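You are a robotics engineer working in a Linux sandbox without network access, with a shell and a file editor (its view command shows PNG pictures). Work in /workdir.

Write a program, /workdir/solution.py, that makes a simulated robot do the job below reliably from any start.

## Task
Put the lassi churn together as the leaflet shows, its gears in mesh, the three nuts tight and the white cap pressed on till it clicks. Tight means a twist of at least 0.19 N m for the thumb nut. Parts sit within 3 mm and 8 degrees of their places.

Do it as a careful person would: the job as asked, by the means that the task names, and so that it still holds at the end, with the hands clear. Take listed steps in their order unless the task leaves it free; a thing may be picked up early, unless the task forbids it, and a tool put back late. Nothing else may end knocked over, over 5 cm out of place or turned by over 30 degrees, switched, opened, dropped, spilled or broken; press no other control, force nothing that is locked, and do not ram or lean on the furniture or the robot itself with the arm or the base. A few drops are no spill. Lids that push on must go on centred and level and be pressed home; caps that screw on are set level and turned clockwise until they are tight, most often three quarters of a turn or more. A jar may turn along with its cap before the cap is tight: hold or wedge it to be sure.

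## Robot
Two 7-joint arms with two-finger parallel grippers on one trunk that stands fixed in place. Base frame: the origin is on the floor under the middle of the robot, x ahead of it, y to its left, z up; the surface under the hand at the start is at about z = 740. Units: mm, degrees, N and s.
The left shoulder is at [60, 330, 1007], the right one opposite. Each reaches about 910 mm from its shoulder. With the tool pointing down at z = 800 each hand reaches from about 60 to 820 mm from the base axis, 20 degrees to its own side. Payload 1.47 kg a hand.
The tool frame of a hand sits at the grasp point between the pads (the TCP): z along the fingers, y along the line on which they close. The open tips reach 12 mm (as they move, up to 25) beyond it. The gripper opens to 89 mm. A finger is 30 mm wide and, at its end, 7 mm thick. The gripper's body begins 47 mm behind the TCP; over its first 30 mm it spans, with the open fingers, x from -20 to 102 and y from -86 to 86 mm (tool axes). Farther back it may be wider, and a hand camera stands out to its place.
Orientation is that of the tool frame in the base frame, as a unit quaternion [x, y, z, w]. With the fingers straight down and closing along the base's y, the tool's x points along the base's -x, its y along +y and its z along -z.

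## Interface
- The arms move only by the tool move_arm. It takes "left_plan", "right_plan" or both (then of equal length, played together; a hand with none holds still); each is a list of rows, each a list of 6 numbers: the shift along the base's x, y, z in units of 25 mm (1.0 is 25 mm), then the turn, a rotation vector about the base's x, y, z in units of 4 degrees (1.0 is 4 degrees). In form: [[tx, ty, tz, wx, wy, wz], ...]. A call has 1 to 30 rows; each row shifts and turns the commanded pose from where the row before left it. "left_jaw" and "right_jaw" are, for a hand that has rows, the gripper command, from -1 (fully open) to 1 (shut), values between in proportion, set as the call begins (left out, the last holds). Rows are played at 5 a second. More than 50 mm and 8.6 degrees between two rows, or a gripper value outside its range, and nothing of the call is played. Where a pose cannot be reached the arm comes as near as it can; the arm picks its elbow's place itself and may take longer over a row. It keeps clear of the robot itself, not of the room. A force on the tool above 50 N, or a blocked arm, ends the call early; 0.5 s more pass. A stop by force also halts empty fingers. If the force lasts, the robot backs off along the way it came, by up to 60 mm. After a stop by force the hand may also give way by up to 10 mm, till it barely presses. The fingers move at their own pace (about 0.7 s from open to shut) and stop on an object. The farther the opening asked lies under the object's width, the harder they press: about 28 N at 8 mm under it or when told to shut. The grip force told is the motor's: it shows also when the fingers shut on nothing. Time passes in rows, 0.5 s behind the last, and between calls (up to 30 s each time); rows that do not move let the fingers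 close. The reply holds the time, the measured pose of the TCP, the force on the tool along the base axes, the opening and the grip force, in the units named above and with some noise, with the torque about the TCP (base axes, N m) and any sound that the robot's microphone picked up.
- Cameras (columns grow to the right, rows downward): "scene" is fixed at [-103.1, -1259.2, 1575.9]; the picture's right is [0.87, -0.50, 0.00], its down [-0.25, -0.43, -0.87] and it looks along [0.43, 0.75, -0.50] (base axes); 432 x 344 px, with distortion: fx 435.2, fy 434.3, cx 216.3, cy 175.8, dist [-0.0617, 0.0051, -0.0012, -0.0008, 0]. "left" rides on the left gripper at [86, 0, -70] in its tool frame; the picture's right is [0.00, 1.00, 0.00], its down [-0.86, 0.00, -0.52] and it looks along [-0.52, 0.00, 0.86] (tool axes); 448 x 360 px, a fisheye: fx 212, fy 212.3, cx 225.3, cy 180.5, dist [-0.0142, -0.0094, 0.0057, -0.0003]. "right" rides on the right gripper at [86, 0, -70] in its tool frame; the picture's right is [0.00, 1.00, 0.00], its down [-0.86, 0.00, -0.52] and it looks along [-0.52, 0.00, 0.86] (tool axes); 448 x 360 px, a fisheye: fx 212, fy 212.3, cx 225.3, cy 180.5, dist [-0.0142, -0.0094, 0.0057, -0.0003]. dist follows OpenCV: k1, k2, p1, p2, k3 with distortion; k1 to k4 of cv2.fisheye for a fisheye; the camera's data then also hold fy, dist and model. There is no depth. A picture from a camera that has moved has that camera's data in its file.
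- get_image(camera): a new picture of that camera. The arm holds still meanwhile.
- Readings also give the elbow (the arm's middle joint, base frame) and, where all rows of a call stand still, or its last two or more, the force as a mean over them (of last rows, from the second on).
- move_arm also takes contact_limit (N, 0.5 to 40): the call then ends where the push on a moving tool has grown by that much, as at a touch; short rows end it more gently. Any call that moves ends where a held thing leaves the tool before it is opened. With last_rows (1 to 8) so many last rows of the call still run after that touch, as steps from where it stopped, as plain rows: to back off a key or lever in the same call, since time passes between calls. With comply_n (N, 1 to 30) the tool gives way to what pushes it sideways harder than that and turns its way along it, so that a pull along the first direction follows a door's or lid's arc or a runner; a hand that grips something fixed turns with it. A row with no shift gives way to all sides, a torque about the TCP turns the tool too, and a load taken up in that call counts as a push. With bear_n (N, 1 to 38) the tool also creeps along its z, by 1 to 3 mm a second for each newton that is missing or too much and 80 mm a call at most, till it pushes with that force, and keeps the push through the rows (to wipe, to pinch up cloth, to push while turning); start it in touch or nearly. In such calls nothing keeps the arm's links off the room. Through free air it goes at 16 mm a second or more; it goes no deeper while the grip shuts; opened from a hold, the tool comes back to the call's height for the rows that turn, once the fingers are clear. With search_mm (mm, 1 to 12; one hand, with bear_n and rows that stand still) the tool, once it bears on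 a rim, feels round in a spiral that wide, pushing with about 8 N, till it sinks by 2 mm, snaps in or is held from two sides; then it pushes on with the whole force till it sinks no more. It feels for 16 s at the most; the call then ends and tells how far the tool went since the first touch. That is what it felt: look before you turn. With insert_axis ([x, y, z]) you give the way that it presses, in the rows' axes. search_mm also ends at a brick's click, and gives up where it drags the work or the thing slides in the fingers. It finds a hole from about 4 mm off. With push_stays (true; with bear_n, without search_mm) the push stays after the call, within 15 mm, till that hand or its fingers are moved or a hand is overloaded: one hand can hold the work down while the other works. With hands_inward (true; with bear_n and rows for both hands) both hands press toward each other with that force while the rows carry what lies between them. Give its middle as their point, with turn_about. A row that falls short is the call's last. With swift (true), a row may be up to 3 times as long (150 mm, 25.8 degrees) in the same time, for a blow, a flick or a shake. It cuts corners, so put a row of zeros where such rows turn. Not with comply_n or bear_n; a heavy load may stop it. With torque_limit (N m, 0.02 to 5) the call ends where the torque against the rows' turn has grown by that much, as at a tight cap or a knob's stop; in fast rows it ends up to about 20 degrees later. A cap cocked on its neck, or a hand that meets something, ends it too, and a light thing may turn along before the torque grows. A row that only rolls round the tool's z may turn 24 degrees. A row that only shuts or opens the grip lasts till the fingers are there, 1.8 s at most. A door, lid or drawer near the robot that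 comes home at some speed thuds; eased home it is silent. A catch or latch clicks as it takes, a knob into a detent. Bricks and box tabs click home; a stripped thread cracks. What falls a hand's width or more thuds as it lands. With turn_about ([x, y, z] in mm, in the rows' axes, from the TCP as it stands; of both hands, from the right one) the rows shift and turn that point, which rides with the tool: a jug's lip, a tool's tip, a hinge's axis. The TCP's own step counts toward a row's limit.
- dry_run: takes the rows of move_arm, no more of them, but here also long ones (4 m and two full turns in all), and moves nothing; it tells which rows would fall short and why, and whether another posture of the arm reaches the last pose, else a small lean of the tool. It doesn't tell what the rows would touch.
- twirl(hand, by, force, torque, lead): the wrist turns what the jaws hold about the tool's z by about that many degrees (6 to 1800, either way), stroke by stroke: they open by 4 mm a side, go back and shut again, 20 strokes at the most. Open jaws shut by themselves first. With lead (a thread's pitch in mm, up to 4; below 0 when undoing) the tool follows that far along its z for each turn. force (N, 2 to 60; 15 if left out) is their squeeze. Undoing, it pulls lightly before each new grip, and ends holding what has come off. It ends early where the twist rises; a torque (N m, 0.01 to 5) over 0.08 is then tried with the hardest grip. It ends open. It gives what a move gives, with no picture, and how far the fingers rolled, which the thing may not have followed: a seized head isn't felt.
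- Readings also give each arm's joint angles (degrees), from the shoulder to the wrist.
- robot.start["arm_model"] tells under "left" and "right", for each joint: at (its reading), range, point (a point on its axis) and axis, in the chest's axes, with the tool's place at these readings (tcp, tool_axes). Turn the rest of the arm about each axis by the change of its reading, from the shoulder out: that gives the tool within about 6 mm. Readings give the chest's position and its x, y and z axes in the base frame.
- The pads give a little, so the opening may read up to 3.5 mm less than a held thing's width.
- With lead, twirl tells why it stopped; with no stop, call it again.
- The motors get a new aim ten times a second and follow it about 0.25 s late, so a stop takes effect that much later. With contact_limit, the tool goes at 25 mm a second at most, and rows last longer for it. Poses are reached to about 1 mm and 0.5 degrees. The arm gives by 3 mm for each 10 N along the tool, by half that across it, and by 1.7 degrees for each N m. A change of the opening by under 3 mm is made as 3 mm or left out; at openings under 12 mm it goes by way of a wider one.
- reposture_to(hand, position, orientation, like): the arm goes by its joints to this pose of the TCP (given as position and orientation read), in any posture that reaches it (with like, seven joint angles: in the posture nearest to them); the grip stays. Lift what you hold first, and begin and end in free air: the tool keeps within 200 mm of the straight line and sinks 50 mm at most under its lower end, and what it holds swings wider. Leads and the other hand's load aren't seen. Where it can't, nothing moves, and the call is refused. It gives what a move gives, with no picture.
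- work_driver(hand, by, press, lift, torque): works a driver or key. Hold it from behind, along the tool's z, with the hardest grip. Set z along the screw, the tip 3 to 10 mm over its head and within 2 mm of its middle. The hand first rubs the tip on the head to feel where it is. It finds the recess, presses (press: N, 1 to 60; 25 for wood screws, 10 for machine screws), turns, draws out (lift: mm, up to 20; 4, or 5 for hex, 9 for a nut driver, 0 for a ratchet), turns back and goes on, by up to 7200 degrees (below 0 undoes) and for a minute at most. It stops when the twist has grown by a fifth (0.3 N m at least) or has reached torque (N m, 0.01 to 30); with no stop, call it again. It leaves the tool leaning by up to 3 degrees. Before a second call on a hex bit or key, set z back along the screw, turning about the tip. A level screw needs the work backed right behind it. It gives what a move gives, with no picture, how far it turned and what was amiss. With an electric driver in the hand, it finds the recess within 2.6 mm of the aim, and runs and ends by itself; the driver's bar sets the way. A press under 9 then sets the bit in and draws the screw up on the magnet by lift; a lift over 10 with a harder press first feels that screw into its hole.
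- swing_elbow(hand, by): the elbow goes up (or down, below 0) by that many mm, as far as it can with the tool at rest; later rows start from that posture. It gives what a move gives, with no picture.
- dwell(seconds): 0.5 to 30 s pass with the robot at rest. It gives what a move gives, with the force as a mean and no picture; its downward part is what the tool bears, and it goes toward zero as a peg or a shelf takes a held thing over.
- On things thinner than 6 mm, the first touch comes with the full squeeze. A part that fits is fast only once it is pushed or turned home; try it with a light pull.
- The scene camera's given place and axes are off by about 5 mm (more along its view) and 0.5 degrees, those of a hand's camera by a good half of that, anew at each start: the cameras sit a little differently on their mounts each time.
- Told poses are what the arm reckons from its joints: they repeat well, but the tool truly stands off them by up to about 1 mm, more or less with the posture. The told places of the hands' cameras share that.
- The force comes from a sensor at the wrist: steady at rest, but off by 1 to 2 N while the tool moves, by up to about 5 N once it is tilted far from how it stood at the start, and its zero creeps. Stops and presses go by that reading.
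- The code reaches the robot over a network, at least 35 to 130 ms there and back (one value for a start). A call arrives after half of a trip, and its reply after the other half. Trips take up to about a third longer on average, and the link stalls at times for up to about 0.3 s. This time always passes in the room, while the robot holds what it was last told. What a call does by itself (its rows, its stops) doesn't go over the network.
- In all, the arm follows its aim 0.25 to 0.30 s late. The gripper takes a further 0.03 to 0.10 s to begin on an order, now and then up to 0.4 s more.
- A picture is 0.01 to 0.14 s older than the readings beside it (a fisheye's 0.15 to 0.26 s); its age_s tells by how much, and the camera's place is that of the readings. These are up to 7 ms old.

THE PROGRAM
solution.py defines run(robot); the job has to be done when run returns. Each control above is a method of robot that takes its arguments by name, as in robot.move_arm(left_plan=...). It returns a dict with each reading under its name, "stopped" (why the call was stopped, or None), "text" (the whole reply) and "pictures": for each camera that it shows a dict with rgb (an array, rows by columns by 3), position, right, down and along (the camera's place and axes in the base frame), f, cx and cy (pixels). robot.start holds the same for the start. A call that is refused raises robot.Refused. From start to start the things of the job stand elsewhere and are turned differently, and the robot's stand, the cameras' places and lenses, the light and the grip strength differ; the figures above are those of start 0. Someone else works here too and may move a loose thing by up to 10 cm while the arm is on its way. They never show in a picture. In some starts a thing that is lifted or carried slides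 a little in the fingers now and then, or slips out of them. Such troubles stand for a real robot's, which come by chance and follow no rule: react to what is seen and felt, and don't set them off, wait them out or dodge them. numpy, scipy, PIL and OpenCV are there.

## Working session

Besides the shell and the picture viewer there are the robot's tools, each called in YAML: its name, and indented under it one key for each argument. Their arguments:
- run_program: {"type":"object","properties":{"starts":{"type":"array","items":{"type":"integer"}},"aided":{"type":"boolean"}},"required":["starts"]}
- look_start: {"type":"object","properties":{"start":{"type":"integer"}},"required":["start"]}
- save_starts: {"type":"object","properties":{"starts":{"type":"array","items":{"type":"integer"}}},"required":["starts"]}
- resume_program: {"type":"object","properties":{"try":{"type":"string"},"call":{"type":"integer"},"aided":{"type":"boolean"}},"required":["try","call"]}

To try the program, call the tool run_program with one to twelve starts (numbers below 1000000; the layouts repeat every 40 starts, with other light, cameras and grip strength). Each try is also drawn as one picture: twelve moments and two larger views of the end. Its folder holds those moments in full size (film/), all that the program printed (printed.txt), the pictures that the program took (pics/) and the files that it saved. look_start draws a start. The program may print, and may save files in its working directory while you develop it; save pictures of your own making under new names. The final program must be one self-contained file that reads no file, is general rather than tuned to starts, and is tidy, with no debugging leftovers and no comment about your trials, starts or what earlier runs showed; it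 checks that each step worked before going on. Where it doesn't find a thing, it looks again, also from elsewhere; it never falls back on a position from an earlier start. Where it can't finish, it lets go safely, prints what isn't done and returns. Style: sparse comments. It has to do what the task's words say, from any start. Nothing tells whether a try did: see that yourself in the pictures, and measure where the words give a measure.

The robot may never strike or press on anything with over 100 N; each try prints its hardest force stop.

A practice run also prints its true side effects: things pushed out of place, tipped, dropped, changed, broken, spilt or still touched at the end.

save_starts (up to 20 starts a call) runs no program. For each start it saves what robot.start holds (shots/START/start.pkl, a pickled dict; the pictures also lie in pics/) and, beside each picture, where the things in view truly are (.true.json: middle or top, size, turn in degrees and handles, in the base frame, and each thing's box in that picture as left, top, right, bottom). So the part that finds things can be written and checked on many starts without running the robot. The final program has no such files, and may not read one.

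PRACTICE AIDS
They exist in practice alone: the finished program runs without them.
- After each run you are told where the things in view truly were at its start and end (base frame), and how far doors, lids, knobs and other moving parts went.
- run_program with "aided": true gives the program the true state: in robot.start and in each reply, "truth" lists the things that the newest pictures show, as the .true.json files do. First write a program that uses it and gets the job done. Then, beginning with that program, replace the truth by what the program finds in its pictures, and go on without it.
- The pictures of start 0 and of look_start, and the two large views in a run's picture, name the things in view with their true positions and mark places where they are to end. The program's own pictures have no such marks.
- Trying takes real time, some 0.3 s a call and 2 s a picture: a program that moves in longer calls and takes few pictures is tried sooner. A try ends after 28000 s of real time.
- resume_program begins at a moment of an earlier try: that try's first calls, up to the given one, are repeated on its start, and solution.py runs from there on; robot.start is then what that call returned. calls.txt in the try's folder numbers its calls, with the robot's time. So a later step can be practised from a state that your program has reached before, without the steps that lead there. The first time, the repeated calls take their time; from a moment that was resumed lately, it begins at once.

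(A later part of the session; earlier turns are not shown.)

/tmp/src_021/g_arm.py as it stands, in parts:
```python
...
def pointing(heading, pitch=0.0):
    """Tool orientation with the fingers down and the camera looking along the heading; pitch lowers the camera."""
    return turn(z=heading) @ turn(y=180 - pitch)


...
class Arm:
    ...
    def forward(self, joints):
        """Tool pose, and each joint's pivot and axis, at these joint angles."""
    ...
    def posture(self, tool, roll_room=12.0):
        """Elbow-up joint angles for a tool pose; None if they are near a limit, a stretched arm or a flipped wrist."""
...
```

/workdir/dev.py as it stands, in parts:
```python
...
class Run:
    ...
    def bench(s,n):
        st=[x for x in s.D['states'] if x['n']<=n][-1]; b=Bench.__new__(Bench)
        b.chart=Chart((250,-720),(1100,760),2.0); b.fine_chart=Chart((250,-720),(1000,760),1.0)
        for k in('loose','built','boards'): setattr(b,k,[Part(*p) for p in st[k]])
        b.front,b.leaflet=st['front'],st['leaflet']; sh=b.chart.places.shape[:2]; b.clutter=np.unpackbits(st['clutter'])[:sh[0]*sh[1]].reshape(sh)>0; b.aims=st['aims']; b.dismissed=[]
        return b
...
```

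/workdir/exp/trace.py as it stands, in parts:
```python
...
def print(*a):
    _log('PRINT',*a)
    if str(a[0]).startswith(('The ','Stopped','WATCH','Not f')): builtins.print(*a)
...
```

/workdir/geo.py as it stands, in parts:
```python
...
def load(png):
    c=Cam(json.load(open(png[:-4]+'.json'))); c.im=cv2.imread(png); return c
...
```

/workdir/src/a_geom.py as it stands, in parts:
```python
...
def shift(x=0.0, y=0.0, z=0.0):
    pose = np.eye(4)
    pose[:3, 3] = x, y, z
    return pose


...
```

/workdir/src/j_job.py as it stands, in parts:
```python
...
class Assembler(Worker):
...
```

```bash
cd /workdir && sed -n 280,302p src/d_view.py; sed -n 1,26p src/e_find.py; cat dev.py; cat exp/trace.py exp/watch.py; cat build.sh tr.sh
```

```text
                outline.match(pose, reach)
                slopes, miss = outline.equations(pose)
                normal += slopes[:, :6].T @ slopes[:, :6]
                pull += slopes[:, :6].T @ miss
            pose = nudged(pose, np.linalg.solve(normal, pull))
    return pose, float(np.concatenate([o.agreement(pose) for o in outlines]).mean()) if outlines else 0.0


def calibrate(views):
    """Finds where the camera really sits, from the outline of the open fingers in its views."""
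    view, light = views[0], np.median([v.tones[..., 0] for v in views], axis=0)
    points = np.vstack([np.linspace(a, b, 12) for a, b, _ in FINGER_OUTLINE])
    outward = np.repeat([out for _, _, out in FINGER_OUTLINE], 12, axis=0)
    points, outward = (np.r_[a, a * [1, -1, 1]] for a in (points, outward))
    offset = np.zeros(3)
    for step, width in (2.5, 3), (0.8, 1.5), (0.25, 0.7), (0.08, 0.6):
        trials = offset + step * np.array(list(itertools.product(range(-4, 5), repeat=3)))
        beside, within = (sample(light, view.to_pixels(apply(inverse(view.told) @ view.hand, points + s * outward) - trials[:, None]))
                          for s in (width, -width))
        offset = trials[np.argmax((beside - within).mean(axis=1))]
    view.camera.mount = shift(*offset)


# ---------------------------------------------------------------- finding things

# Radius of the patch of colour that a part makes on a chart.
PATCH = {'star': 26, 'sleeve': 11, 'cap': 9, 'small gear': 16, 'middle gear': 19, 'large gear': 28, 'spacer': 8, 'nut': 12}
WHITE = 'sleeve', 'cap'
GREY = 'table steel white cream glass black'


def stencil(chart, layer, outline, yaws, count=1, border=8.0, contrast=1.0):
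    """Where an outline covers most of a layer and its border least, as (score, level pose), the best first."""
    half = int((np.linalg.norm(outline, axis=1).max() + border) / chart.cell) + 4
    scores = []
    for yaw in yaws:
        inside = np.zeros((2 * half + 1,) * 2, np.uint8)
        cv2.fillPoly(inside, [np.int32(np.round(apply(turn(z=yaw), lifted(outline, 0))[:, 1::-1] / chart.cell)) + half], 1)
        gap = ndimage.distance_transform_edt(1 - inside) * chart.cell
        around = (gap > 3) & (gap <= 3 + border)
        scores.append(cv2.filter2D(layer, -1, np.float32(inside / inside.sum() - contrast * around / around.sum())))
    best, found = np.max(scores, axis=0), []
    for _ in range(count):
        cell = np.unravel_index(np.argmax(best), best.shape)
        found.append((float(best[cell]), shift(*chart.places[cell]) @ turn(z=yaws[np.argmax([s[cell] for s in scores])])))
        best[np.linalg.norm(chart.places - chart.places[cell], axis=2) < 1.7 * np.linalg.norm(outline, axis=1).mean()] = -1
    return found


# dev helpers: loads src/[a-z]_*.py into this namespace
import glob,pickle,json,sys,time
for _f in sorted(glob.glob('/workdir/src/[a-y]_*.py')): exec(compile(open(_f).read(),_f,'exec'))
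np.set_printoptions(precision=2,suppress=True,linewidth=170)
NOM=shift(86,0,-70); _a=np.arcsin(0.5173); NOM[:3,:3]=np.array([[0,1,0],[-np.cos(_a),0,-np.sin(_a)],[-np.sin(_a),0,np.cos(_a)]]).T
def mkview(pic,cam,opening=89):
    v=View(pic,cam,None,opening); v.hand=v.told@inverse(NOM); v.raw=np.asarray(pic['rgb']); return v
def loadlog(f,cams):
    out=[]
    for n,side,o in pickle.load(open(f,'rb')):
        v=mkview(o['pictures'][side],cams[side]); v.name=n; v.side=side; out.append(v)
    return out
class P:
    def __init__(s,shape,pose,colour=None): s.shape,s.pose,s.colour=shape,pose,colour
def show(v,parts=(),at=None,half=None,n=300,gain=1.0,img=None,label='',others=()):
    "crop round `at` with the model edges dotted in"
    if at is None: at=apply(parts[0].pose,parts[0].shape.middle)
    if half is None: half=parts[0].shape.radius*1.1+2
    at=np.array(at,float); c=v.project(at[None])[0]; h=half*212/np.linalg.norm(at-v.pose[:3,3]); s=n/(2*h)
    M=np.array([[-s,0,n/2+s*c[0]],[0,-s,n/2+s*c[1]]])
    src=getattr(v,'raw',v.rgb)[...,::-1] if img is None else img
    im=cv2.warpAffine(np.clip(src.astype('f')*gain,0,255).astype(np.uint8),M,(n,n),flags=cv2.INTER_CUBIC)
    for p in parts:
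        o=Outline(p.shape,p.pose,v,None,others)
        if len(o.points):
            for q,sd in zip(v.project(apply(p.pose,o.points))@M[:,:2].T+M[:,2],o.sides):
                cv2.circle(im,tuple(int(x) for x in np.round(q*4)),4,(0,255,255) if sd else (255,0,255),-1,cv2.LINE_AA,2)
    if label: cv2.putText(im,str(label),(2,12),0,0.42,(0,0,0),3); cv2.putText(im,str(label),(2,12),0,0.42,(255,255,255),1)
    return im
def grid(ims,cols,f='v/a.jpg'):
    ims=list(ims); ims+=[np.zeros_like(ims[0])]*(-len(ims)%cols)
    cv2.imwrite(f,np.vstack([np.hstack(ims[i:i+cols]) for i in range(0,len(ims),cols)]),[cv2.IMWRITE_JPEG_QUALITY,88])
def sift_ba(cam,V):
    from scipy.optimize import least_squares
    S=cv2.SIFT_create(contrastThreshold=0.02); F=[]
    for v in V:
        g=cv2.resize(cv2.cvtColor(v.raw,cv2.COLOR_RGB2GRAY),None,fx=2,fy=2,interpolation=cv2.INTER_CUBIC)
        m=np.zeros_like(g); m[:430]=1
        k,d=S.detectAndCompute(g,m); F.append(((np.array([x.pt for x in k])-0.75)/2,d))
    A=[]
    for i,j in itertools.combinations(range(len(V)),2):
        if np.linalg.norm(V[i].told[:3,3]-V[j].told[:3,3])<15: continue
        M=[a for a,b in cv2.BFMatcher().knnMatch(F[i][1],F[j][1],k=2) if a.distance<.75*b.distance]
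        if len(M)>5: A.append((i,j,F[i][0][[m.queryIdx for m in M]],F[j][0][[m.trainIdx for m in M]]))
    def res(x):
        cam.mount=nudged(np.eye(4),x); r=[]
        for i,j,a,b in A:
            ra,rb=V[i].rays(a),V[j].rays(b); t=unit(V[i].pose[:3,3]-V[j].pose[:3,3])
            r.append(212*(unit(np.cross(t,ra))*rb).sum(1))
        return np.r_[np.concatenate(r),x/[3,3,3,.3,.3,.3]*.3]
    x=np.zeros(6)
    for s in (4,1.5,.5): x=least_squares(res,x,loss='cauchy',f_scale=s).x
    r=res(x); print('sift',x,len(r),(abs(r)<1).sum())
def loadlog(f,cams):
    out=[]
    for n,side,o in pickle.load(open(f,'rb')):
        v=mkview(o['pictures'][side],cams[side],o.get('w',89)); v.name=n; v.side=side; v.o=o; out.append(v)
    return out
def cams32():
    c=dict(left=Camera(),right=Camera()); c['right'].mount=nudged(np.eye(4),np.array([3.8,-1,6.8,-.35,.35,.2])); c['left'].mount=nudged(np.eye(4),np.array([-.3,1,2.2,0,.3,0])); return c
def whole(v,n=400,gain=1.2,parts=(),label=''):
    at=v.pose[:3,3]+200*v.rays([225,150]); return show(v,parts,at,140,n,gain,label=label or getattr(v,'name',''))
def loadrun(d):
    c=dict(left=Camera(),right=Camera()); V=loadlog(d+'/log.pkl',c)
    for side in c:
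        S=[v for v in V if v.side==side and v.name=='survey'][:6]; calibrate(S)
        if 'learn_colours' in globals(): learn_colours(S)
    return V
KIND=lambda n:{'gear deck':'deck','gear cover':'cover'}.get(n,n if n.endswith('gear') else n.split()[-1])
def tpose(t):
    "pose of a level thing from its truth entry"
    k=KIND(t['name']); R=turn(z=t['yaw']); sh=SHAPES[k]; m=sh.middle.copy()
    if k=='deck': m[2]=10
    return shift(*t['centre'])@R@shift(*-m)
RUNS=[f'runs/017_start{s}' for s in (45,47,58,69,75,77)]
PAL=dict(table=(150,170,150),wood=(90,150,190),white=(255,255,255),cream=(190,230,240),steel=(130,100,100),black=(0,0,0),brown=(20,50,110),orange=(0,130,255),brass=(0,230,230),red=(0,0,230),green=(0,200,0),blue=(255,0,0),blend=(150,150,170))
class Run:
    "pictures and fits of a traced run"
    def __init__(s,d):
        import os
        s.d=d=d if d.startswith('runs') else glob.glob(f'runs/{d.split(":")[0].zfill(3)}_start{d.split(":")[1]}')[0]
        s.D=D=pickle.load(open(d+'/dbg.pkl','rb')); s.cams={}
        for side,(m,c) in D['cams'].items(): s.cams[side]=Camera(); s.cams[side].mount=m; s.cams[side].cast=c
        F=sorted((int(os.path.basename(f).split('_')[0]),f) for f in glob.glob(d+'/pics/*.png'))
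        F=[f for n,f in F if n and 'scene' not in f]; s.meta={v[0]:(v,f) for v,f in zip(D['views'],F)}; s.cache={}; s.fits=D['fits']
    def __getitem__(s,n):
        if isinstance(n,(list,tuple)): return [s[k] for k in n]
        if n not in s.cache:
            (n,side,hand,w,held),f=s.meta[n]; pic=json.load(open(f[:-3]+'json')); pic=pic.get('camera_data',pic); pic['rgb']=cv2.imread(f)[...,::-1]
            v=View(pic,s.cams[side],hand,w,held and Part(*held)); v.raw=pic['rgb']; v.n=v.name=n; v.side=side; s.cache[n]=v
        return s.cache[n]
    def bench(s,n):
        st=[x for x in s.D['states'] if x['n']<=n][-1]; b=Bench.__new__(Bench)
        b.chart=Chart((250,-720),(1100,760),2.0); b.fine_chart=Chart((250,-720),(1000,760),1.0)
        for k in('loose','built','boards'): setattr(b,k,[Part(*p) for p in st[k]])
        b.front,b.leaflet=st['front'],st['leaflet']; sh=b.chart.places.shape[:2]; b.clutter=np.unpackbits(st['clutter'])[:sh[0]*sh[1]].reshape(sh)>0; b.aims=st['aims']; b.dismissed=[]
        return b
    def showfits(s,n0,n1,n=260,gain=1.1):
        ims=[]
        for k,kind,pose,vs,held in s.fits:
            if n0<=k<=n1:
                for v in s[vs]:
                    if held: v=v.moved(np.eye(4),v.opening)
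                    ims.append(show(v,[Part(kind,pose)],half=SHAPES[kind].radius*1.2+6,n=n,gain=gain,label=f'{k} {kind} v{v.n}'))
        return ims
def mosaic(V,z=750,B=None,extra=()):
    ch=Chart((250,-720),(1100,760),2.0); L,w=ch.lay(V,z,lambda v:[v.rgb[...,k] for k in(2,1,0)]); im=np.ascontiguousarray(np.clip(np.moveaxis(L,0,2)*1.2,0,255).astype(np.uint8))
    if B:
        cv2.drawContours(im,cv2.findContours(np.uint8(B.on_table(ch.places)),cv2.RETR_LIST,cv2.CHAIN_APPROX_NONE)[0],-1,(0,0,255))
    for p in ([*B.loose,*B.built,*B.boards] if B else [])+list(extra):
        q=np.int32((apply(p.pose,p.shape.hull)[:,:2]-ch.low)[:,::-1]/2); cv2.polylines(im,[cv2.convexHull(q)],True,(0,255,255) if p.kind not in WHITE else (255,0,255))
    return im[::-1,::-1]
def survey(R,n0=0): return R[[n for n in R.meta if n>n0][:12]]


# ---- dev tracing (never in the final program)
import builtins,pickle,time,traceback
np.set_printoptions(precision=1,suppress=True,linewidth=200)
_S=dict(t=0,n=0,truth={},depth=0,views=[],t0=time.time(),job=None)
def _log(*a):
    with open('trace.txt','a') as f: builtins.print(f"{_S['n']:4d} {_S['t']:5.0f} "+' '*_S['depth'],*a,file=f)
def print(*a):
    _log('PRINT',*a)
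    if str(a[0]).startswith(('The ','Stopped','WATCH','Not f')): builtins.print(*a)
def _p(p): return f"{p[:3,3]} y{yaw_of(p):.1f} t{tilt_of(p):.1f}"
def _h(p): return f"{p[:3,3]} h{heading_of(p):.0f} t{180-tilt_of(p):.0f}"
_KIND=lambda n:{'gear deck':'deck','gear cover':'cover'}.get(n,n if n.endswith('gear') else n.split()[-1])
def _err(kind,pose):
    m=SHAPES[kind].middle.copy()
    if kind=='deck': m[2]=10
    m=apply(pose,m); c=[t for t in _S['truth'] if _KIND(t['name'])==kind]
    if not c: return ''
    t=min(c,key=lambda t:np.linalg.norm(m-t['centre']))
    return f" ERR{m-t['centre']} y{wrap(yaw_of(pose)-t['yaw'],min(PERIOD[kind],90) if kind in TEETH else PERIOD.get(kind,1e-3)):.1f} T{t['tilt']}"
class _Robot:
    def __init__(s,r): s.r=r; s.start=r.start; s.Refused=r.Refused
    def __getattr__(s,name):
        def call(**k):
            try: o=getattr(s.r,name)(**k)
            except s.Refused as e: _log('REFUSED',name,e); raise
            _S['o']=o if 'time_s' in o and name!='get_image' else _S.get('o'); _S['n']+=1; _S['t']=o.get('time_s',_S['t'])
            if name=='get_image' and 'truth' in o: _S['truth']=o['truth']
            x=' | '.join(l for l in o['text'].split('\n') if l.strip() and not l.startswith(('left_','right_','chest','time_s','left joints','right joints','stops so far')))
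            x=x.replace('the force on the tool changed by as much as was asked','touch').replace("; the commanded pose now lies on the row's line, as far along as the tool got",'').replace('; the commanded pose is now the measured one','')
            if x and name!='get_image' and not x.endswith('hand): touch') or 'heard' in x: _log('  >',name,{a:b for a,b in k.items() if not a.endswith('plan') and name!='reposture_to'},x[:300])
            return o
        return call
def _wrap(cls,name,before=None,after=None):
    g=globals() if cls is None else None; f=g[name] if g else getattr(cls,name)
    def w(*a,**k):
        if before and (x:=before(*a,**k)): _log(name,x)
        _S['depth']+=1
        try: r=f(*a,**k)
        finally: _S['depth']-=1
        if after: _log(name,'=>',after(r,*a,**k))
        return r
    if g: g[name]=w
    else: setattr(cls,name,w)
_look=Arm.look
def _look2(s):
    v=_look(s); v.n=_S['n']; _S['views'].append((v.n,s.side,v.hand,v.opening,v.held and (v.held.kind,v.held.pose))); return v
Arm.look=_look2
_ns=lambda vs:[getattr(v,'n',0) for v in vs]
_F=[]
def _fit(kind,pose,views): _F.append((_S['n'],kind,pose,_ns(views),bool(views) and np.allclose(views[0].hand,np.eye(4)))); return ''
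def _save():
    j=_S['job']; pickle.dump(dict(views=_S['views'],fits=_F,cams={a.side:(a.camera.mount,a.camera.cast) for a in j.arms},states=_S.get('states')),open('dbg.pkl','wb'))
def _state(s,kind):
    b=s.bench; pk=lambda L:[(p.kind,p.pose,p.sure) for p in L]
    _S.setdefault('states',[]).append(dict(n=_S['n'],kind=kind,loose=pk(b.loose),built=pk(b.built),boards=pk(b.boards),front=b.front,leaflet=b.leaflet,clutter=np.packbits(b.clutter),aims=[a.aim for a in s.arms])); _save(); return f"{kind} real {time.time()-_S['t0']:.0f}"
_wrap(Assembler,'see_through',lambda s,k:'======== '+_state(s,k))
_wrap(Assembler,'slide_pot',lambda s,*a:(s.strain(s.bench.pot.pose),a),lambda r,s,*a:_p(s.bench.pot.pose))
_wrap(Assembler,'fish_out',lambda s,p:p.kind,lambda r,s,p:[p.kind for p in s.bench.built])
_wrap(None,'scan',None,lambda r,k,v,*a:f"{k} {_ns(v)[:2]} {_p(r[0])} s{r[1]:.2f}{_err(k,r[0])}{_fit(k,r[0],v[:2])}")
_wrap(Worker,'survey',lambda s:'',lambda r,s:[(p.kind,p.middle[:2].round().tolist()) for p in s.bench.loose])
_wrap(Worker,'begin',lambda s:_S.update(job=s),lambda r,s:[(p.kind,p.middle[:2].round().tolist()) for p in s.bench.built+s.bench.loose])
_wrap(Worker,'locate',None,lambda r,s,k:_state(s,k))
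_wrap(Worker,'take',lambda s,a,p,g:f"{a.side} {p.kind} {_h(p.pose@g.approach)} skew {between(p.pose@g.hold,p.pose@g.approach)[5]:.0f} hold {_h(g.hold)} w{g.width} o{g.opening}",lambda r,s,a,p,g:f"w{a.opening} F{a.force} grip {_S['o'][a.side+'_grip_force']}")
_wrap(Worker,'set_down',lambda s,a,g:_p(g)+' tool '+_h(g@a.grip.hold))
_wrap(Worker,'lower',None,lambda r,s,a,*x,**k:f"{r:.1f} at {_h(a.pose)} F{a.force}")
_wrap(Assembler,'insert',lambda s,a,seat:f"{_p(seat)} mouth {s.mouth(a.held.kind)[:2]} off {(a.pose-a.aim)[:3,3]}",lambda r,*a:r)
_wrap(Assembler,'prove_tight',None,lambda r,s,a,w,t:f"{r} {t:.3f} {_h(a.pose)}")
_wrap(Assembler,'measure_held',lambda s,a,v:_S.update(hp=a.held.pose) or '',lambda r,s,a,v:f"d{between(_S['hp'],a.held.pose)}"+_err(a.held.kind,v[-1].hand@a.held.pose)+_fit(a.held.kind,v[-1].hand@a.held.pose,v[-1:]))
_wrap(None,'find_plate',None,lambda r,k,c,v,*a:f"{k} {_p(r[0])} s{r[1]:.2f}")
_wrap(Assembler,'confirm',lambda s,a,p:'')
_roll=Arm.roll
def _roll2(a,angle,**k):
    r=_roll(a,angle,**k)
    if angle>0: _log(f"roll {angle:.0f} {_h(a.pose)} F{a.force} w{a.opening}")
    return r
Arm.roll=_roll2
_wrap(None,'recognise',None,lambda r,k,v,*a:f"{k} {_ns(v)} {_p(r[0])} s{r[1]:.2f}{_err(k,r[0])}{_fit(k,r[0],v)}")
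def _rf(r,p,v,*a,**k):
    held=np.allclose(v[0].hand,np.eye(4)); w=_S['views'][-1][2]@r[0] if held else r[0]
    return f"{'HELD '*held}{p.kind} {_ns(v)} d{between(p.pose,r[0])} s{r[1]:.2f}"+(f" ov{max(overlap(p.kind,r[0],x) for x in v):.2f}" if p.kind in PATCH and not held else '')+_err(p.kind,w)+_fit(p.kind,r[0],v)
_wrap(None,'refit',None,_rf)
_untraced=run
def run(robot):
    try: _untraced(_Robot(robot))
    except Exception: _log(traceback.format_exc()); builtins.print(traceback.format_exc()[-600:])
    finally:
        _log('END real',round(time.time()-_S['t0'])); _save()


_plain_run=run
class _TooLong(BaseException): pass
def run(robot):
    import threading,ctypes
    me=threading.get_ident()
    dog=threading.Timer(globals().get('LIMIT',5400),lambda:ctypes.pythonapi.PyThreadState_SetAsyncExc(ctypes.c_ulong(me),ctypes.py_object(_TooLong))); dog.daemon=True; dog.start()
    try: _plain_run(robot)
    except _TooLong: print('WATCHDOG')
    finally: dog.cancel()
#!/bin/bash
# build.sh [extra files...]
cd /workdir; cat src/[a-y]_*.py "$@" > solution.py; python3 -m py_compile solution.py
#!/bin/bash
# tr.sh RUN : troubles per start
for d in runs/$(printf %03d $1)_start*; do echo "== ${d##*start} $(grep 'END real' $d/trace.txt | awk '{print $2"s sim",$5"s real"}')"; grep -E 'PRINT|REFUSED|Error|force on|blocked|thud' $d/trace.txt | sed -E 's/^ *([0-9]+) +[0-9]+ +(PRINT )?/\1 /' | awk '{n=$1;$1="";if($0==p){c++}else{if(p!="")print "  "f p (c>1?" x"c:"");p=$0;c=1;f=n}}END{print "  "f p (c>1?" x"c:"")}' | cut -c1-150 | sed 's/Not fitted.*//' ; done
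```

```bash
cd /workdir && cat mkdrop.py; cat exp/drop.py | head -80; ls runs | tail -30; ls runs/022_start25 | head; df -h . | tail -1
```

```text
# mkdrop.py NSTEPS start:kind@where[,kind@where] ...  -> exp/drop.py (dev only: lets go of parts on purpose to make test states)
import sys,pickle
tab={}
for a in sys.argv[2:]:
    s,_,w=a.partition(':'); st=pickle.load(open(f'shots/{s}/start.pkl','rb'))
    tab[tuple(st['left_position']+st['right_position'])]=[tuple(x.replace('_',' ').split('@')) for x in w.split(',') if x]
open('exp/drop.py','w').write(f'''

STEPS=STEPS[:{sys.argv[1]}]
_TAB={tab!r}
_pick=Worker.pick_up
def _pick2(s,arm,part,grip):
    _pick(s,arm,part,grip)
    key=np.r_[s.robot.start['left_position'],s.robot.start['right_position']]; k=min(_TAB,key=lambda k:np.linalg.norm(key-k)); todo=_TAB[k]
    name=part.kind+(str(len(s.bench.fitted(part.kind))+1) if part.kind in COUNT else '')
    if np.linalg.norm(key-k)>3 or not todo or todo[0][0]!=name: return
    where=todo.pop(0)[1]; c=s.bench.pot.middle; o=apply(arm.origin,part.shape.middle); d=apart(o,c)
    xy=c+(o-c)*min(float(where)/d,1); low=apply(arm.aim@arm.held.pose,part.shape.hull)[:,2].min()
    z=max(apply(p.pose,p.shape.hull)[:,2].max() for p in s.bench.built)+18
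    s.travel(arm,shift(*(xy-o)[:2],z-low)@arm.aim); _log('LET GO ON PURPOSE',name,where)
    arm.set_fingers(arm.opening+12); arm.set_fingers(0); s.check_hold(arm)
Worker.pick_up=_pick2
''')


STEPS=STEPS[:4]
_TAB={(432.8, 164.0, 1072.7, 429.1, -174.8, 1006.0): [('shaft', '150'), ('star1', '45')], (415.9, 203.5, 1052.2, 427.5, -177.0, 1073.2): [('shaft', '30'), ('sleeve', '35')], (425.9, 182.5, 1053.7, 348.6, -178.6, 1101.9): [('shaft', '115'), ('star2', '45')], (367.9, 134.3, 1089.8, 403.5, -226.6, 1070.0): [('star1', '30'), ('sleeve', '120')], (429.0, 173.5, 1000.1, 457.6, -659.4, 1086.1): [('shaft', '300')], (450.2, 107.3, 1056.8, 461.9, -305.1, 1036.4): [('sleeve', '45')], (475.1, 126.9, 1055.2, 412.9, -210.1, 1033.0): [('shaft', '55')], (393.8, 242.8, 1074.2, 450.0, -107.6, 1005.5): [('star2', '25')], (443.7, 131.5, 1009.4, 384.6, -257.7, 1107.7): [('shaft', '140'), ('sleeve', '20')], (488.6, 101.1, 1022.2, 427.9, -319.3, 1020.7): [('star1', '110'), ('star2', '60')], (445.5, 123.9, 1033.3, 432.1, -250.9, 1098.7): [('shaft', '10')], (446.3, 214.9, 1006.1, 438.6, -148.8, 1009.9): [('star1', '200'), ('sleeve', '200')]}
_pick=Worker.pick_up
def _pick2(s,arm,part,grip):
    _pick(s,arm,part,grip)
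    key=np.r_[s.robot.start['left_position'],s.robot.start['right_position']]; k=min(_TAB,key=lambda k:np.linalg.norm(key-k)); todo=_TAB[k]
    name=part.kind+(str(len(s.bench.fitted(part.kind))+1) if part.kind in COUNT else '')
    if np.linalg.norm(key-k)>3 or not todo or todo[0][0]!=name: return
    where=todo.pop(0)[1]; c=s.bench.pot.middle; o=apply(arm.origin,part.shape.middle); d=apart(o,c)
    xy=c+(o-c)*min(float(where)/d,1); low=apply(arm.aim@arm.held.pose,part.shape.hull)[:,2].min()
    z=max(apply(p.pose,p.shape.hull)[:,2].max() for p in s.bench.built)+18
    s.travel(arm,shift(*(xy-o)[:2],z-low)@arm.aim); _log('LET GO ON PURPOSE',name,where)
    arm.set_fingers(arm.opening+12); arm.set_fingers(0); s.check_hold(arm)
Worker.pick_up=_pick2
019_start75
020_start32
020_start42
020_start44
020_start45
020_start47
020_start49
020_start53
020_start58
021_start41
021_start45
021_start47
021_start49
021_start53
021_start58
021_start64
021_start75
021_start77
022_start10
022_start12
022_start16
022_start17
022_start19
022_start20
022_start21
022_start25
022_start26
022_start29
022_start33
022_start7
calls.txt
dbg.pkl
film
film.png
pics
printed.txt
solution.py
trace.txt
/dev/vda        252G  2.5G   79G   4% /
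```

```bash
cd /workdir && cat ed.py; grep -n "held up" -B8 runs/022_start7/trace.txt | sed -n 1,40p | cut -c1-220; head -5 runs/022_start7/calls.txt; 
```

```text
def sub(f,*pairs):
    f='/workdir/'+(f if '/' in f else [x for x in __import__('glob').glob('src/*.py',root_dir='/workdir') if x.startswith('src/'+f)][0]); s=open(f).read()
    for a,b in zip(pairs[::2],pairs[1::2]):
        if isinstance(a,tuple): i=s.index(a[0]); a=s[i:s.index(a[1],i)] if a[1] else s[i:]
        assert s.count(a)==1,(s.count(a),a); s=s.replace(a,b)
    open(f,'w').write(s)
18-  84   134   take right shaft [ 660.7 -119.8  854.1] h89 t0 skew -0 hold [ -0.   -0.  102.8] h90 t0 w8 o24
19-  88   140    refit => shaft [88] d[ 0.2 -0.1 -0.   0.  -0.   0.8] s0.60 ERR[ 1.1  0.2 -0.7] y-0.4 T0
20-  90   144    lower => -0.4 at [ 660.5 -120.3  853.7] h90 t0 F[-0.2 -0.1  0.1]
21-  91   146   take => w8.0 F[-0.1 -0.2  0.3] grip 27.5
22-  93   147   refit => HELD shaft [93] d[ 0.2  0.2  0.   0.  -0.  -1.3] s0.59 ERR[ 0.7 -0.1 -0.7] y1.2 T0
23-  95   150   LET GO ON PURPOSE shaft 150
24-  96   152     > move_arm {'right_jaw': 0.550561797752809} heard: thud
25-  97   154   PRINT shaft: the shaft slipped out of the fingers
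26:  99   160   PRINT shaft: the right arm was held up on its way
27: 100   161   PRINT shaft: the right arm was held up on its way
28: 101   163   PRINT shaft: the right arm was held up on its way
29: 102   164   PRINT shaft: the right arm was held up on its way
30: 103   166   PRINT shaft: the right arm was held up on its way
31: 104   168   PRINT shaft: the right arm was held up on its way
32: 105   169   PRINT shaft: the right arm was held up on its way
33: 106   171   PRINT shaft: the right arm was held up on its way
34: 107   172   PRINT shaft: the right arm was held up on its way
35: 108   174   PRINT shaft: the right arm was held up on its way
36: 109   175   PRINT shaft: the right arm was held up on its way
37: 110   177   PRINT shaft: the right arm was held up on its way
38: 111   178   PRINT shaft: the right arm was held up on its way
39: 112   180   PRINT shaft: the right arm was held up on its way
40: 113   182   PRINT shaft: the right arm was held up on its way
1 4.8 s reposture_to
2 9.5 s reposture_to
3 10.7 s move_arm
4 11.5 s move_arm
5 11.7 s get_image
```

```bash
cd /workdir && grep -n "held up" -B8 -A3 runs/021_start64/trace.txt | sed -n 1,30p | cut -c1-220
```

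```text
49- 286   503    refit => shaft [283, 286] d[ 0.1 -3.   0.1 -0.2  0.7 -8.5] s0.17 ERR[ 42.6 -74.7  52.9] y9.4 T94
50- 286   503    refit => shaft [283, 286] d[ -1.6  -2.8   0.1   0.1   0.4 -11. ] s0.17 ERR[ 40.6 -74.8  52.9] y36.9 T94
51- 316   574     find_plate => deck [603.6 236.5 761. ] y-91.8 t0.4 s0.54
52- 316   574     find_plate => cover [386.1 354.5 751.7] y157.5 t9.7 s0.45
53- 316   574    survey => [('star', [728.0, -412.0]), ('star', [742.0, -308.0]), ('small gear', [546.0, -222.0]), ('middle gear', [568.0, -344.0]), ('large gear', [606.0, -456.0]), ('spacer', [376.0, -312.0]), ('spacer'
54- 326   605    refit => shaft [322, 326] d[ -2.1   0.8  -0.1   1.    0.2 -15.8] s0.19 ERR[ 39.9 -71.9  52.8] y-27.9 T94
55- 326   605    refit => shaft [322, 326] d[-0.5 -3.2  0.1 -0.1  0.2 -9.7] s0.17 ERR[ 41.6 -75.1  53. ] y8.2 T94
56- 326   605    refit => shaft [322, 326] d[-1.9 -0.2 -0.2 -0.4 -0.8  8. ] s0.19 ERR[ 39.3 -71.8  52.7] y-34.1 T94
57: 329   616   PRINT shaft: the left arm was held up on its way
58- 329   616  PRINT Stopped: the shaft could not be fitted. Not fitted: shaft, star, sleeve, star, deck, small gear, middle gear, large gear, spacer, spacer, spacer, cover, nut, nut, nut, crank, cap.
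59- 330   618  END real 648
```

```bash
cd /workdir && sed -n 94,103p runs/022_start7/calls.txt; cat > solution.py <<'E'
def run(robot):
    print(robot.start['text'])
    r=robot.move_arm(right_plan=[[0,0,0,0,0,0]]*3)
    print({k:v for k,v in r.items() if k.startswith('right')})
    r=robot.get_image(camera='right')
    r=robot.get_image(camera='scene')
E
```

```text
94 148.8 s move_arm
95 150.5 s move_arm
96 152.3 s move_arm
97 154.1 s move_arm
98 157.4 s move_arm
99 159.9 s move_arm
100 161.4 s move_arm
101 162.9 s move_arm
102 164.5 s move_arm
103 166.0 s move_arm
```

resume_program:
  try: "022_start7"
  call: 99

```text
start 7: the program ran to its end; ended at 161 s after 3 calls; force stops 0; side effects: none; picture: runs/023_start7/film.png
truly, at the start (base frame, mm): churn pot middle [611.0, 63.0, 788.0], turned -94.0 degrees; whisk shaft middle [660.0, -120.0, 801.0], turned -90.0 degrees; whisk star middle [690.0, -228.0, 757.0], turned -31.0 degrees; whisk star middle [741.0, -341.0, 747.0], turned 48.0 degrees; whisk sleeve middle [452.0, -52.0, 750.0], turned -9.0 degrees; gear deck middle [676.0, 423.0, 772.0], turned -51.0 degrees; small gear middle [386.0, -245.0, 757.0], turned 140.0 degrees; middle gear middle [410.0, -328.0, 757.0], turned -103.0 degrees; large gear middle [584.0, -250.0, 776.0], turned 92.0 degrees; cover spacer middle [455.0, -108.0, 758.0], turned 169.0 degrees; cover spacer middle [370.0, -152.0, 747.0], turned -111.0 degrees; cover spacer middle [563.0, -113.0, 758.0], turned -10.0 degrees; gear cover middle [423.0, 291.0, 761.0], turned 17.0 degrees; churn crank middle [454.0, 48.0, 756.0], turned 51.0 degrees; thumb nut middle [519.0, -81.0, 757.0], turned 52.0 degrees; thumb nut middle [482.0, -332.0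, 757.0], turned 103.0 degrees
truly, at the end (base frame, mm): churn pot middle [587.0, 41.0, 789.0], turned -94.0 degrees; whisk shaft middle [631.0, -51.0, 747.0], turned -178.0 degrees; whisk star middle [690.0, -228.0, 757.0], turned -31.0 degrees; whisk star middle [741.0, -341.0, 747.0], turned 48.0 degrees; whisk sleeve middle [452.0, -52.0, 750.0], turned -9.0 degrees; gear deck middle [676.0, 423.0, 772.0], turned -51.0 degrees; small gear middle [386.0, -245.0, 757.0], turned 140.0 degrees; middle gear middle [410.0, -328.0, 757.0], turned -103.0 degrees; large gear middle [584.0, -250.0, 776.0], turned 92.0 degrees; cover spacer middle [455.0, -108.0, 758.0], turned 169.0 degrees; cover spacer middle [370.0, -152.0, 747.0], turned -111.0 degrees; cover spacer middle [563.0, -113.0, 758.0], turned -10.0 degrees; gear cover middle [423.0, 291.0, 761.0], turned 17.0 degrees; churn crank middle [454.0, 48.0, 756.0], turned 51.0 degrees; thumb nut middle [519.0, -81.0, 757.0], turned 52.0 degrees; thumb nut middle [482.0, -332.0, 757.0], turned 103.0 degrees
time_s: 159.9
left_position: [330.3, 520.4, 1020.3]
left_orientation: [0.708, 0.706, 0.002, 0.0]
left_contact_force: [0.0, 0.0, 0.1]
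left_mean force: [-0.05, 0.0, -0.07]
left_moment: [-0.02, -0.01, -0.01]
left_gripper_width: 88.7
left_grip_force: 0.0
left_joint angles: [-34.5, -29.1, -0.5, 135.4, -0.3, 73.5, 54.9]
left_elbow: [-20.0, 276.0, 1288.0]
right_position: [664.4, -81.2, 872.5]
right_orientation: [-0.383, 0.924, -0.001, 0.006]
right_contact_force: [0.0, -0.1, 0.2]
right_mean force: [0.0, -0.15, 0.49]
right_moment: [0.0, 0.0, 0.0]
right_gripper_width: 88.7
right_grip_force: 0.1
right_joint angles: [28.8, 41.3, -9.4, 74.1, 6.7, 64.4, 153.9]
right_elbow: [267.9, -226.0, 1192.9]
right joints allow a turn about the tool's z of: [30.0, -350.0]
chest position: [0.1, 0.1, 1007.2]
chest axes: [[1.0, 0.0, 0.0], [0.0, 1.0, 0.0], [0.0, 0.0, 1.0]]
{'right_position': [664.4, -81.2, 872.5], 'right_orientation': [-0.383, 0.924, -0.001, 0.006], 'right_contact_force': [0.2, -0.2, 0.3], 'right_mean force': [0.1, -0.11, 0.19], 'right_moment': [0.01, 0.04, 0.01], 'right_gripper_width': 88.7, 'right_grip_force': 0.0, 'right_joint angles': [28.8, 41.3, -9.4, 74.1, 6.7, 64.4, 153.9], 'right_elbow': [267.9, -226.0, 1192.9], "right joints allow a turn about the tool's z of": [30.0, -350.0]}
```

```bash
cd /workdir && ls exp
```

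```text
common.py
drop.py
e1.py
e10.py
e2.py
e3.py
e4.py
e5.py
e6.py
e7.py
e8.py
e9.py
trace.py
watch.py
```

```bash
cd /workdir && cat > /tmp/t1.py <<'E'
from dev import *
R=Run('22:7'); B=R.bench(97)
st=pickle.load(open('shots/7/start.pkl','rb'))
class Rb: start=st
W=Assembler(Rb()); W.bench=B
for a,aim in zip(W.arms,B.aims): a.aim=aim
a=W.right
print(a.limits)
p=shift(664.4,-81.2,872.5)@pointing(135)
print(a.posture(p), a.posture(p,1))
print(a.forward(np.array([28.8, 41.3, -9.4, 74.1, 6.7, 64.4, 153.9]))[0])
print([s['n'] for s in R.D['states']])
E
cp /tmp/t1.py t1.py; python t1.py; cat runs/022_start7/printed.txt | head; sed -n 1,18p runs/022_start7/trace.txt | cut -c1-200
```

```text
[[-175.  175.]
 [-116.  118.]
 [-175.  175.]
 [  -3.  181.]
 [-175.  175.]
 [ -95.  178.]
 [-175.  175.]]
[22.35 41.46  0.   73.25  0.   65.29 67.38] [22.35 41.46  0.   73.25  0.   65.29 67.38]
[[ -0.71  -0.71   0.01 664.66]
 [ -0.71   0.71   0.   -80.61]
 [ -0.01  -0.01  -1.   873.17]
 [  0.     0.     0.     1.  ]]
[40, 84]
Stopped: the shaft could not be fitted
Not fitted: shaft, star, sleeve, star.
  40    49   find_plate => deck [673.3 424.6 760.8] y-50.7 t5.5 s0.62
  40    49   find_plate => cover [458.4 304.4 753.6] y16.5 t4.4 s0.49
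  40    49  begin => [('pot', [610.0, 64.0]), ('deck', [674.0, 425.0]), ('cover', [422.0, 292.0]), ('shaft', [660.0, -120.0]), ('star', [690.0, -228.0]), ('star', [742.0, -340.0]), ('small gear', [384
  40    49  see_through ======== shaft real 657
  40    49   slide_pot (721.2462646582593, ())
  48    62    recognise => crank [45, 48] [431.3  21.8 738.9] y50.8 t5.3 s1.08 ERR[-0.3  1.  -0.9] y-0.2 T6
  55    78    refit => pot [52, 55] d[-0.3  1.  -1.1 -0.   0.1 -0. ] s0.44 ERR[-1.1  2.  -0.6] y-0.5 T0
  55    78    take left pot [564.6  -1.  832.6] h146 t0 skew 0 hold [ 69.3 -40.   92.6] h-120 t0 w4 o20
  60    90     refit => pot [60] d[ 1.4 -0.3 -0.   0.1 -0.1  0.4] s0.35 ERR[0.2 1.5 0.5] y-0.1 T0
  62    93     lower => -0.0 at [566.6  -1.4 832.3] h146 t0 F[-0.1  0.   0. ]
  63    95    take => w4.4 F[-1.7 -1.9  0.3] grip 26.9
  73   110    refit => pot [70, 73] d[-0.4  0.1 -0.8 -0.2  0.   0.7] s0.41 ERR[-0.9  2.  -1.3] y0.2 T0
  73   110   slide_pot => [586.1  42.8 740. ] y-93.8 t0.0
  84   134    refit => shaft [80, 84] d[ 0.5  1.1  0.5  0.2 -0.3  0.3] s0.57 ERR[ 1.   0.4 -0.7] y0.8 T0
  84   134    refit => shaft [80, 84] d[  0.3   1.    0.4   0.1  -0.2 -27.7] s0.56 ERR[ 0.9  0.3 -0.7] y2.8 T0
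  84   134    refit => shaft [80, 84] d[ 0.5  1.1  0.5  0.1 -0.4 29.7] s0.57 ERR[ 1.   0.4 -0.7] y0.2 T0
  84   134   locate => shaft real 747
  84   134   take right shaft [ 660.7 -119.8  854.1] h89 t0 skew -0 hold [ -0.   -0.  102.8] h90 t0 w8 o24
```

```bash
cd /workdir && cat > solution.py <<'E'
def run(robot):
    print([l for l in robot.start['text'].split('\n') if not l.startswith(('left','chest'))], robot.start['stopped'])
E
```

```text
(no output)
```

resume_program:
  try: "022_start7"
  call: 98

```text
start 7: the program ran to its end; ended at 157 s after 0 calls; force stops 0; side effects: churn shaft is still touched; picture: runs/024_start7/film.png
truly, at the start (base frame, mm): churn pot middle [611.0, 63.0, 788.0], turned -94.0 degrees; whisk shaft middle [660.0, -120.0, 801.0], turned -90.0 degrees; whisk star middle [690.0, -228.0, 757.0], turned -31.0 degrees; whisk star middle [741.0, -341.0, 747.0], turned 48.0 degrees; whisk sleeve middle [452.0, -52.0, 750.0], turned -9.0 degrees; gear deck middle [676.0, 423.0, 772.0], turned -51.0 degrees; small gear middle [386.0, -245.0, 757.0], turned 140.0 degrees; middle gear middle [410.0, -328.0, 757.0], turned -103.0 degrees; large gear middle [584.0, -250.0, 776.0], turned 92.0 degrees; cover spacer middle [455.0, -108.0, 758.0], turned 169.0 degrees; cover spacer middle [370.0, -152.0, 747.0], turned -111.0 degrees; cover spacer middle [563.0, -113.0, 758.0], turned -10.0 degrees; gear cover middle [423.0, 291.0, 761.0], turned 17.0 degrees; churn crank middle [454.0, 48.0, 756.0], turned 51.0 degrees; thumb nut middle [519.0, -81.0, 757.0], turned 52.0 degrees; thumb nut middle [482.0, -332.0, 757.0], turned 103.0 degrees
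truly, at the end (base frame, mm): churn pot middle [587.0, 41.0, 789.0], turned -94.0 degrees; whisk shaft middle [651.0, -90.0, 799.0], turned -96.0 degrees; whisk star middle [690.0, -228.0, 757.0], turned -31.0 degrees; whisk star middle [741.0, -341.0, 747.0], turned 48.0 degrees; whisk sleeve middle [452.0, -52.0, 750.0], turned -9.0 degrees; gear deck middle [676.0, 423.0, 772.0], turned -51.0 degrees; small gear middle [386.0, -245.0, 757.0], turned 140.0 degrees; middle gear middle [410.0, -328.0, 757.0], turned -103.0 degrees; large gear middle [584.0, -250.0, 776.0], turned 92.0 degrees; cover spacer middle [455.0, -108.0, 758.0], turned 169.0 degrees; cover spacer middle [370.0, -152.0, 747.0], turned -111.0 degrees; cover spacer middle [563.0, -113.0, 758.0], turned -10.0 degrees; gear cover middle [423.0, 291.0, 761.0], turned 17.0 degrees; churn crank middle [454.0, 48.0, 756.0], turned 51.0 degrees; thumb nut middle [519.0, -81.0, 757.0], turned 52.0 degrees; thumb nut middle [482.0, -332.0, 757.0], turned 103.0 degrees
['time_s: 157.4', 'right_position: [663.9, -81.6, 872.9]', 'right_orientation: [-0.384, 0.923, -0.001, 0.008]', 'right_contact_force: [0.0, 0.0, 22.3]', 'right_moment: [-0.15, 0.26, 0.0]', 'right_gripper_width: 0.0', 'right_grip_force: 22.3', 'right_joint angles: [28.7, 41.1, -9.3, 74.6, 6.7, 64.0, 153.8]', 'right_elbow: [267.0, -226.1, 1194.2]', "right joints allow a turn about the tool's z of: [30.0, -360.0]"] None
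```

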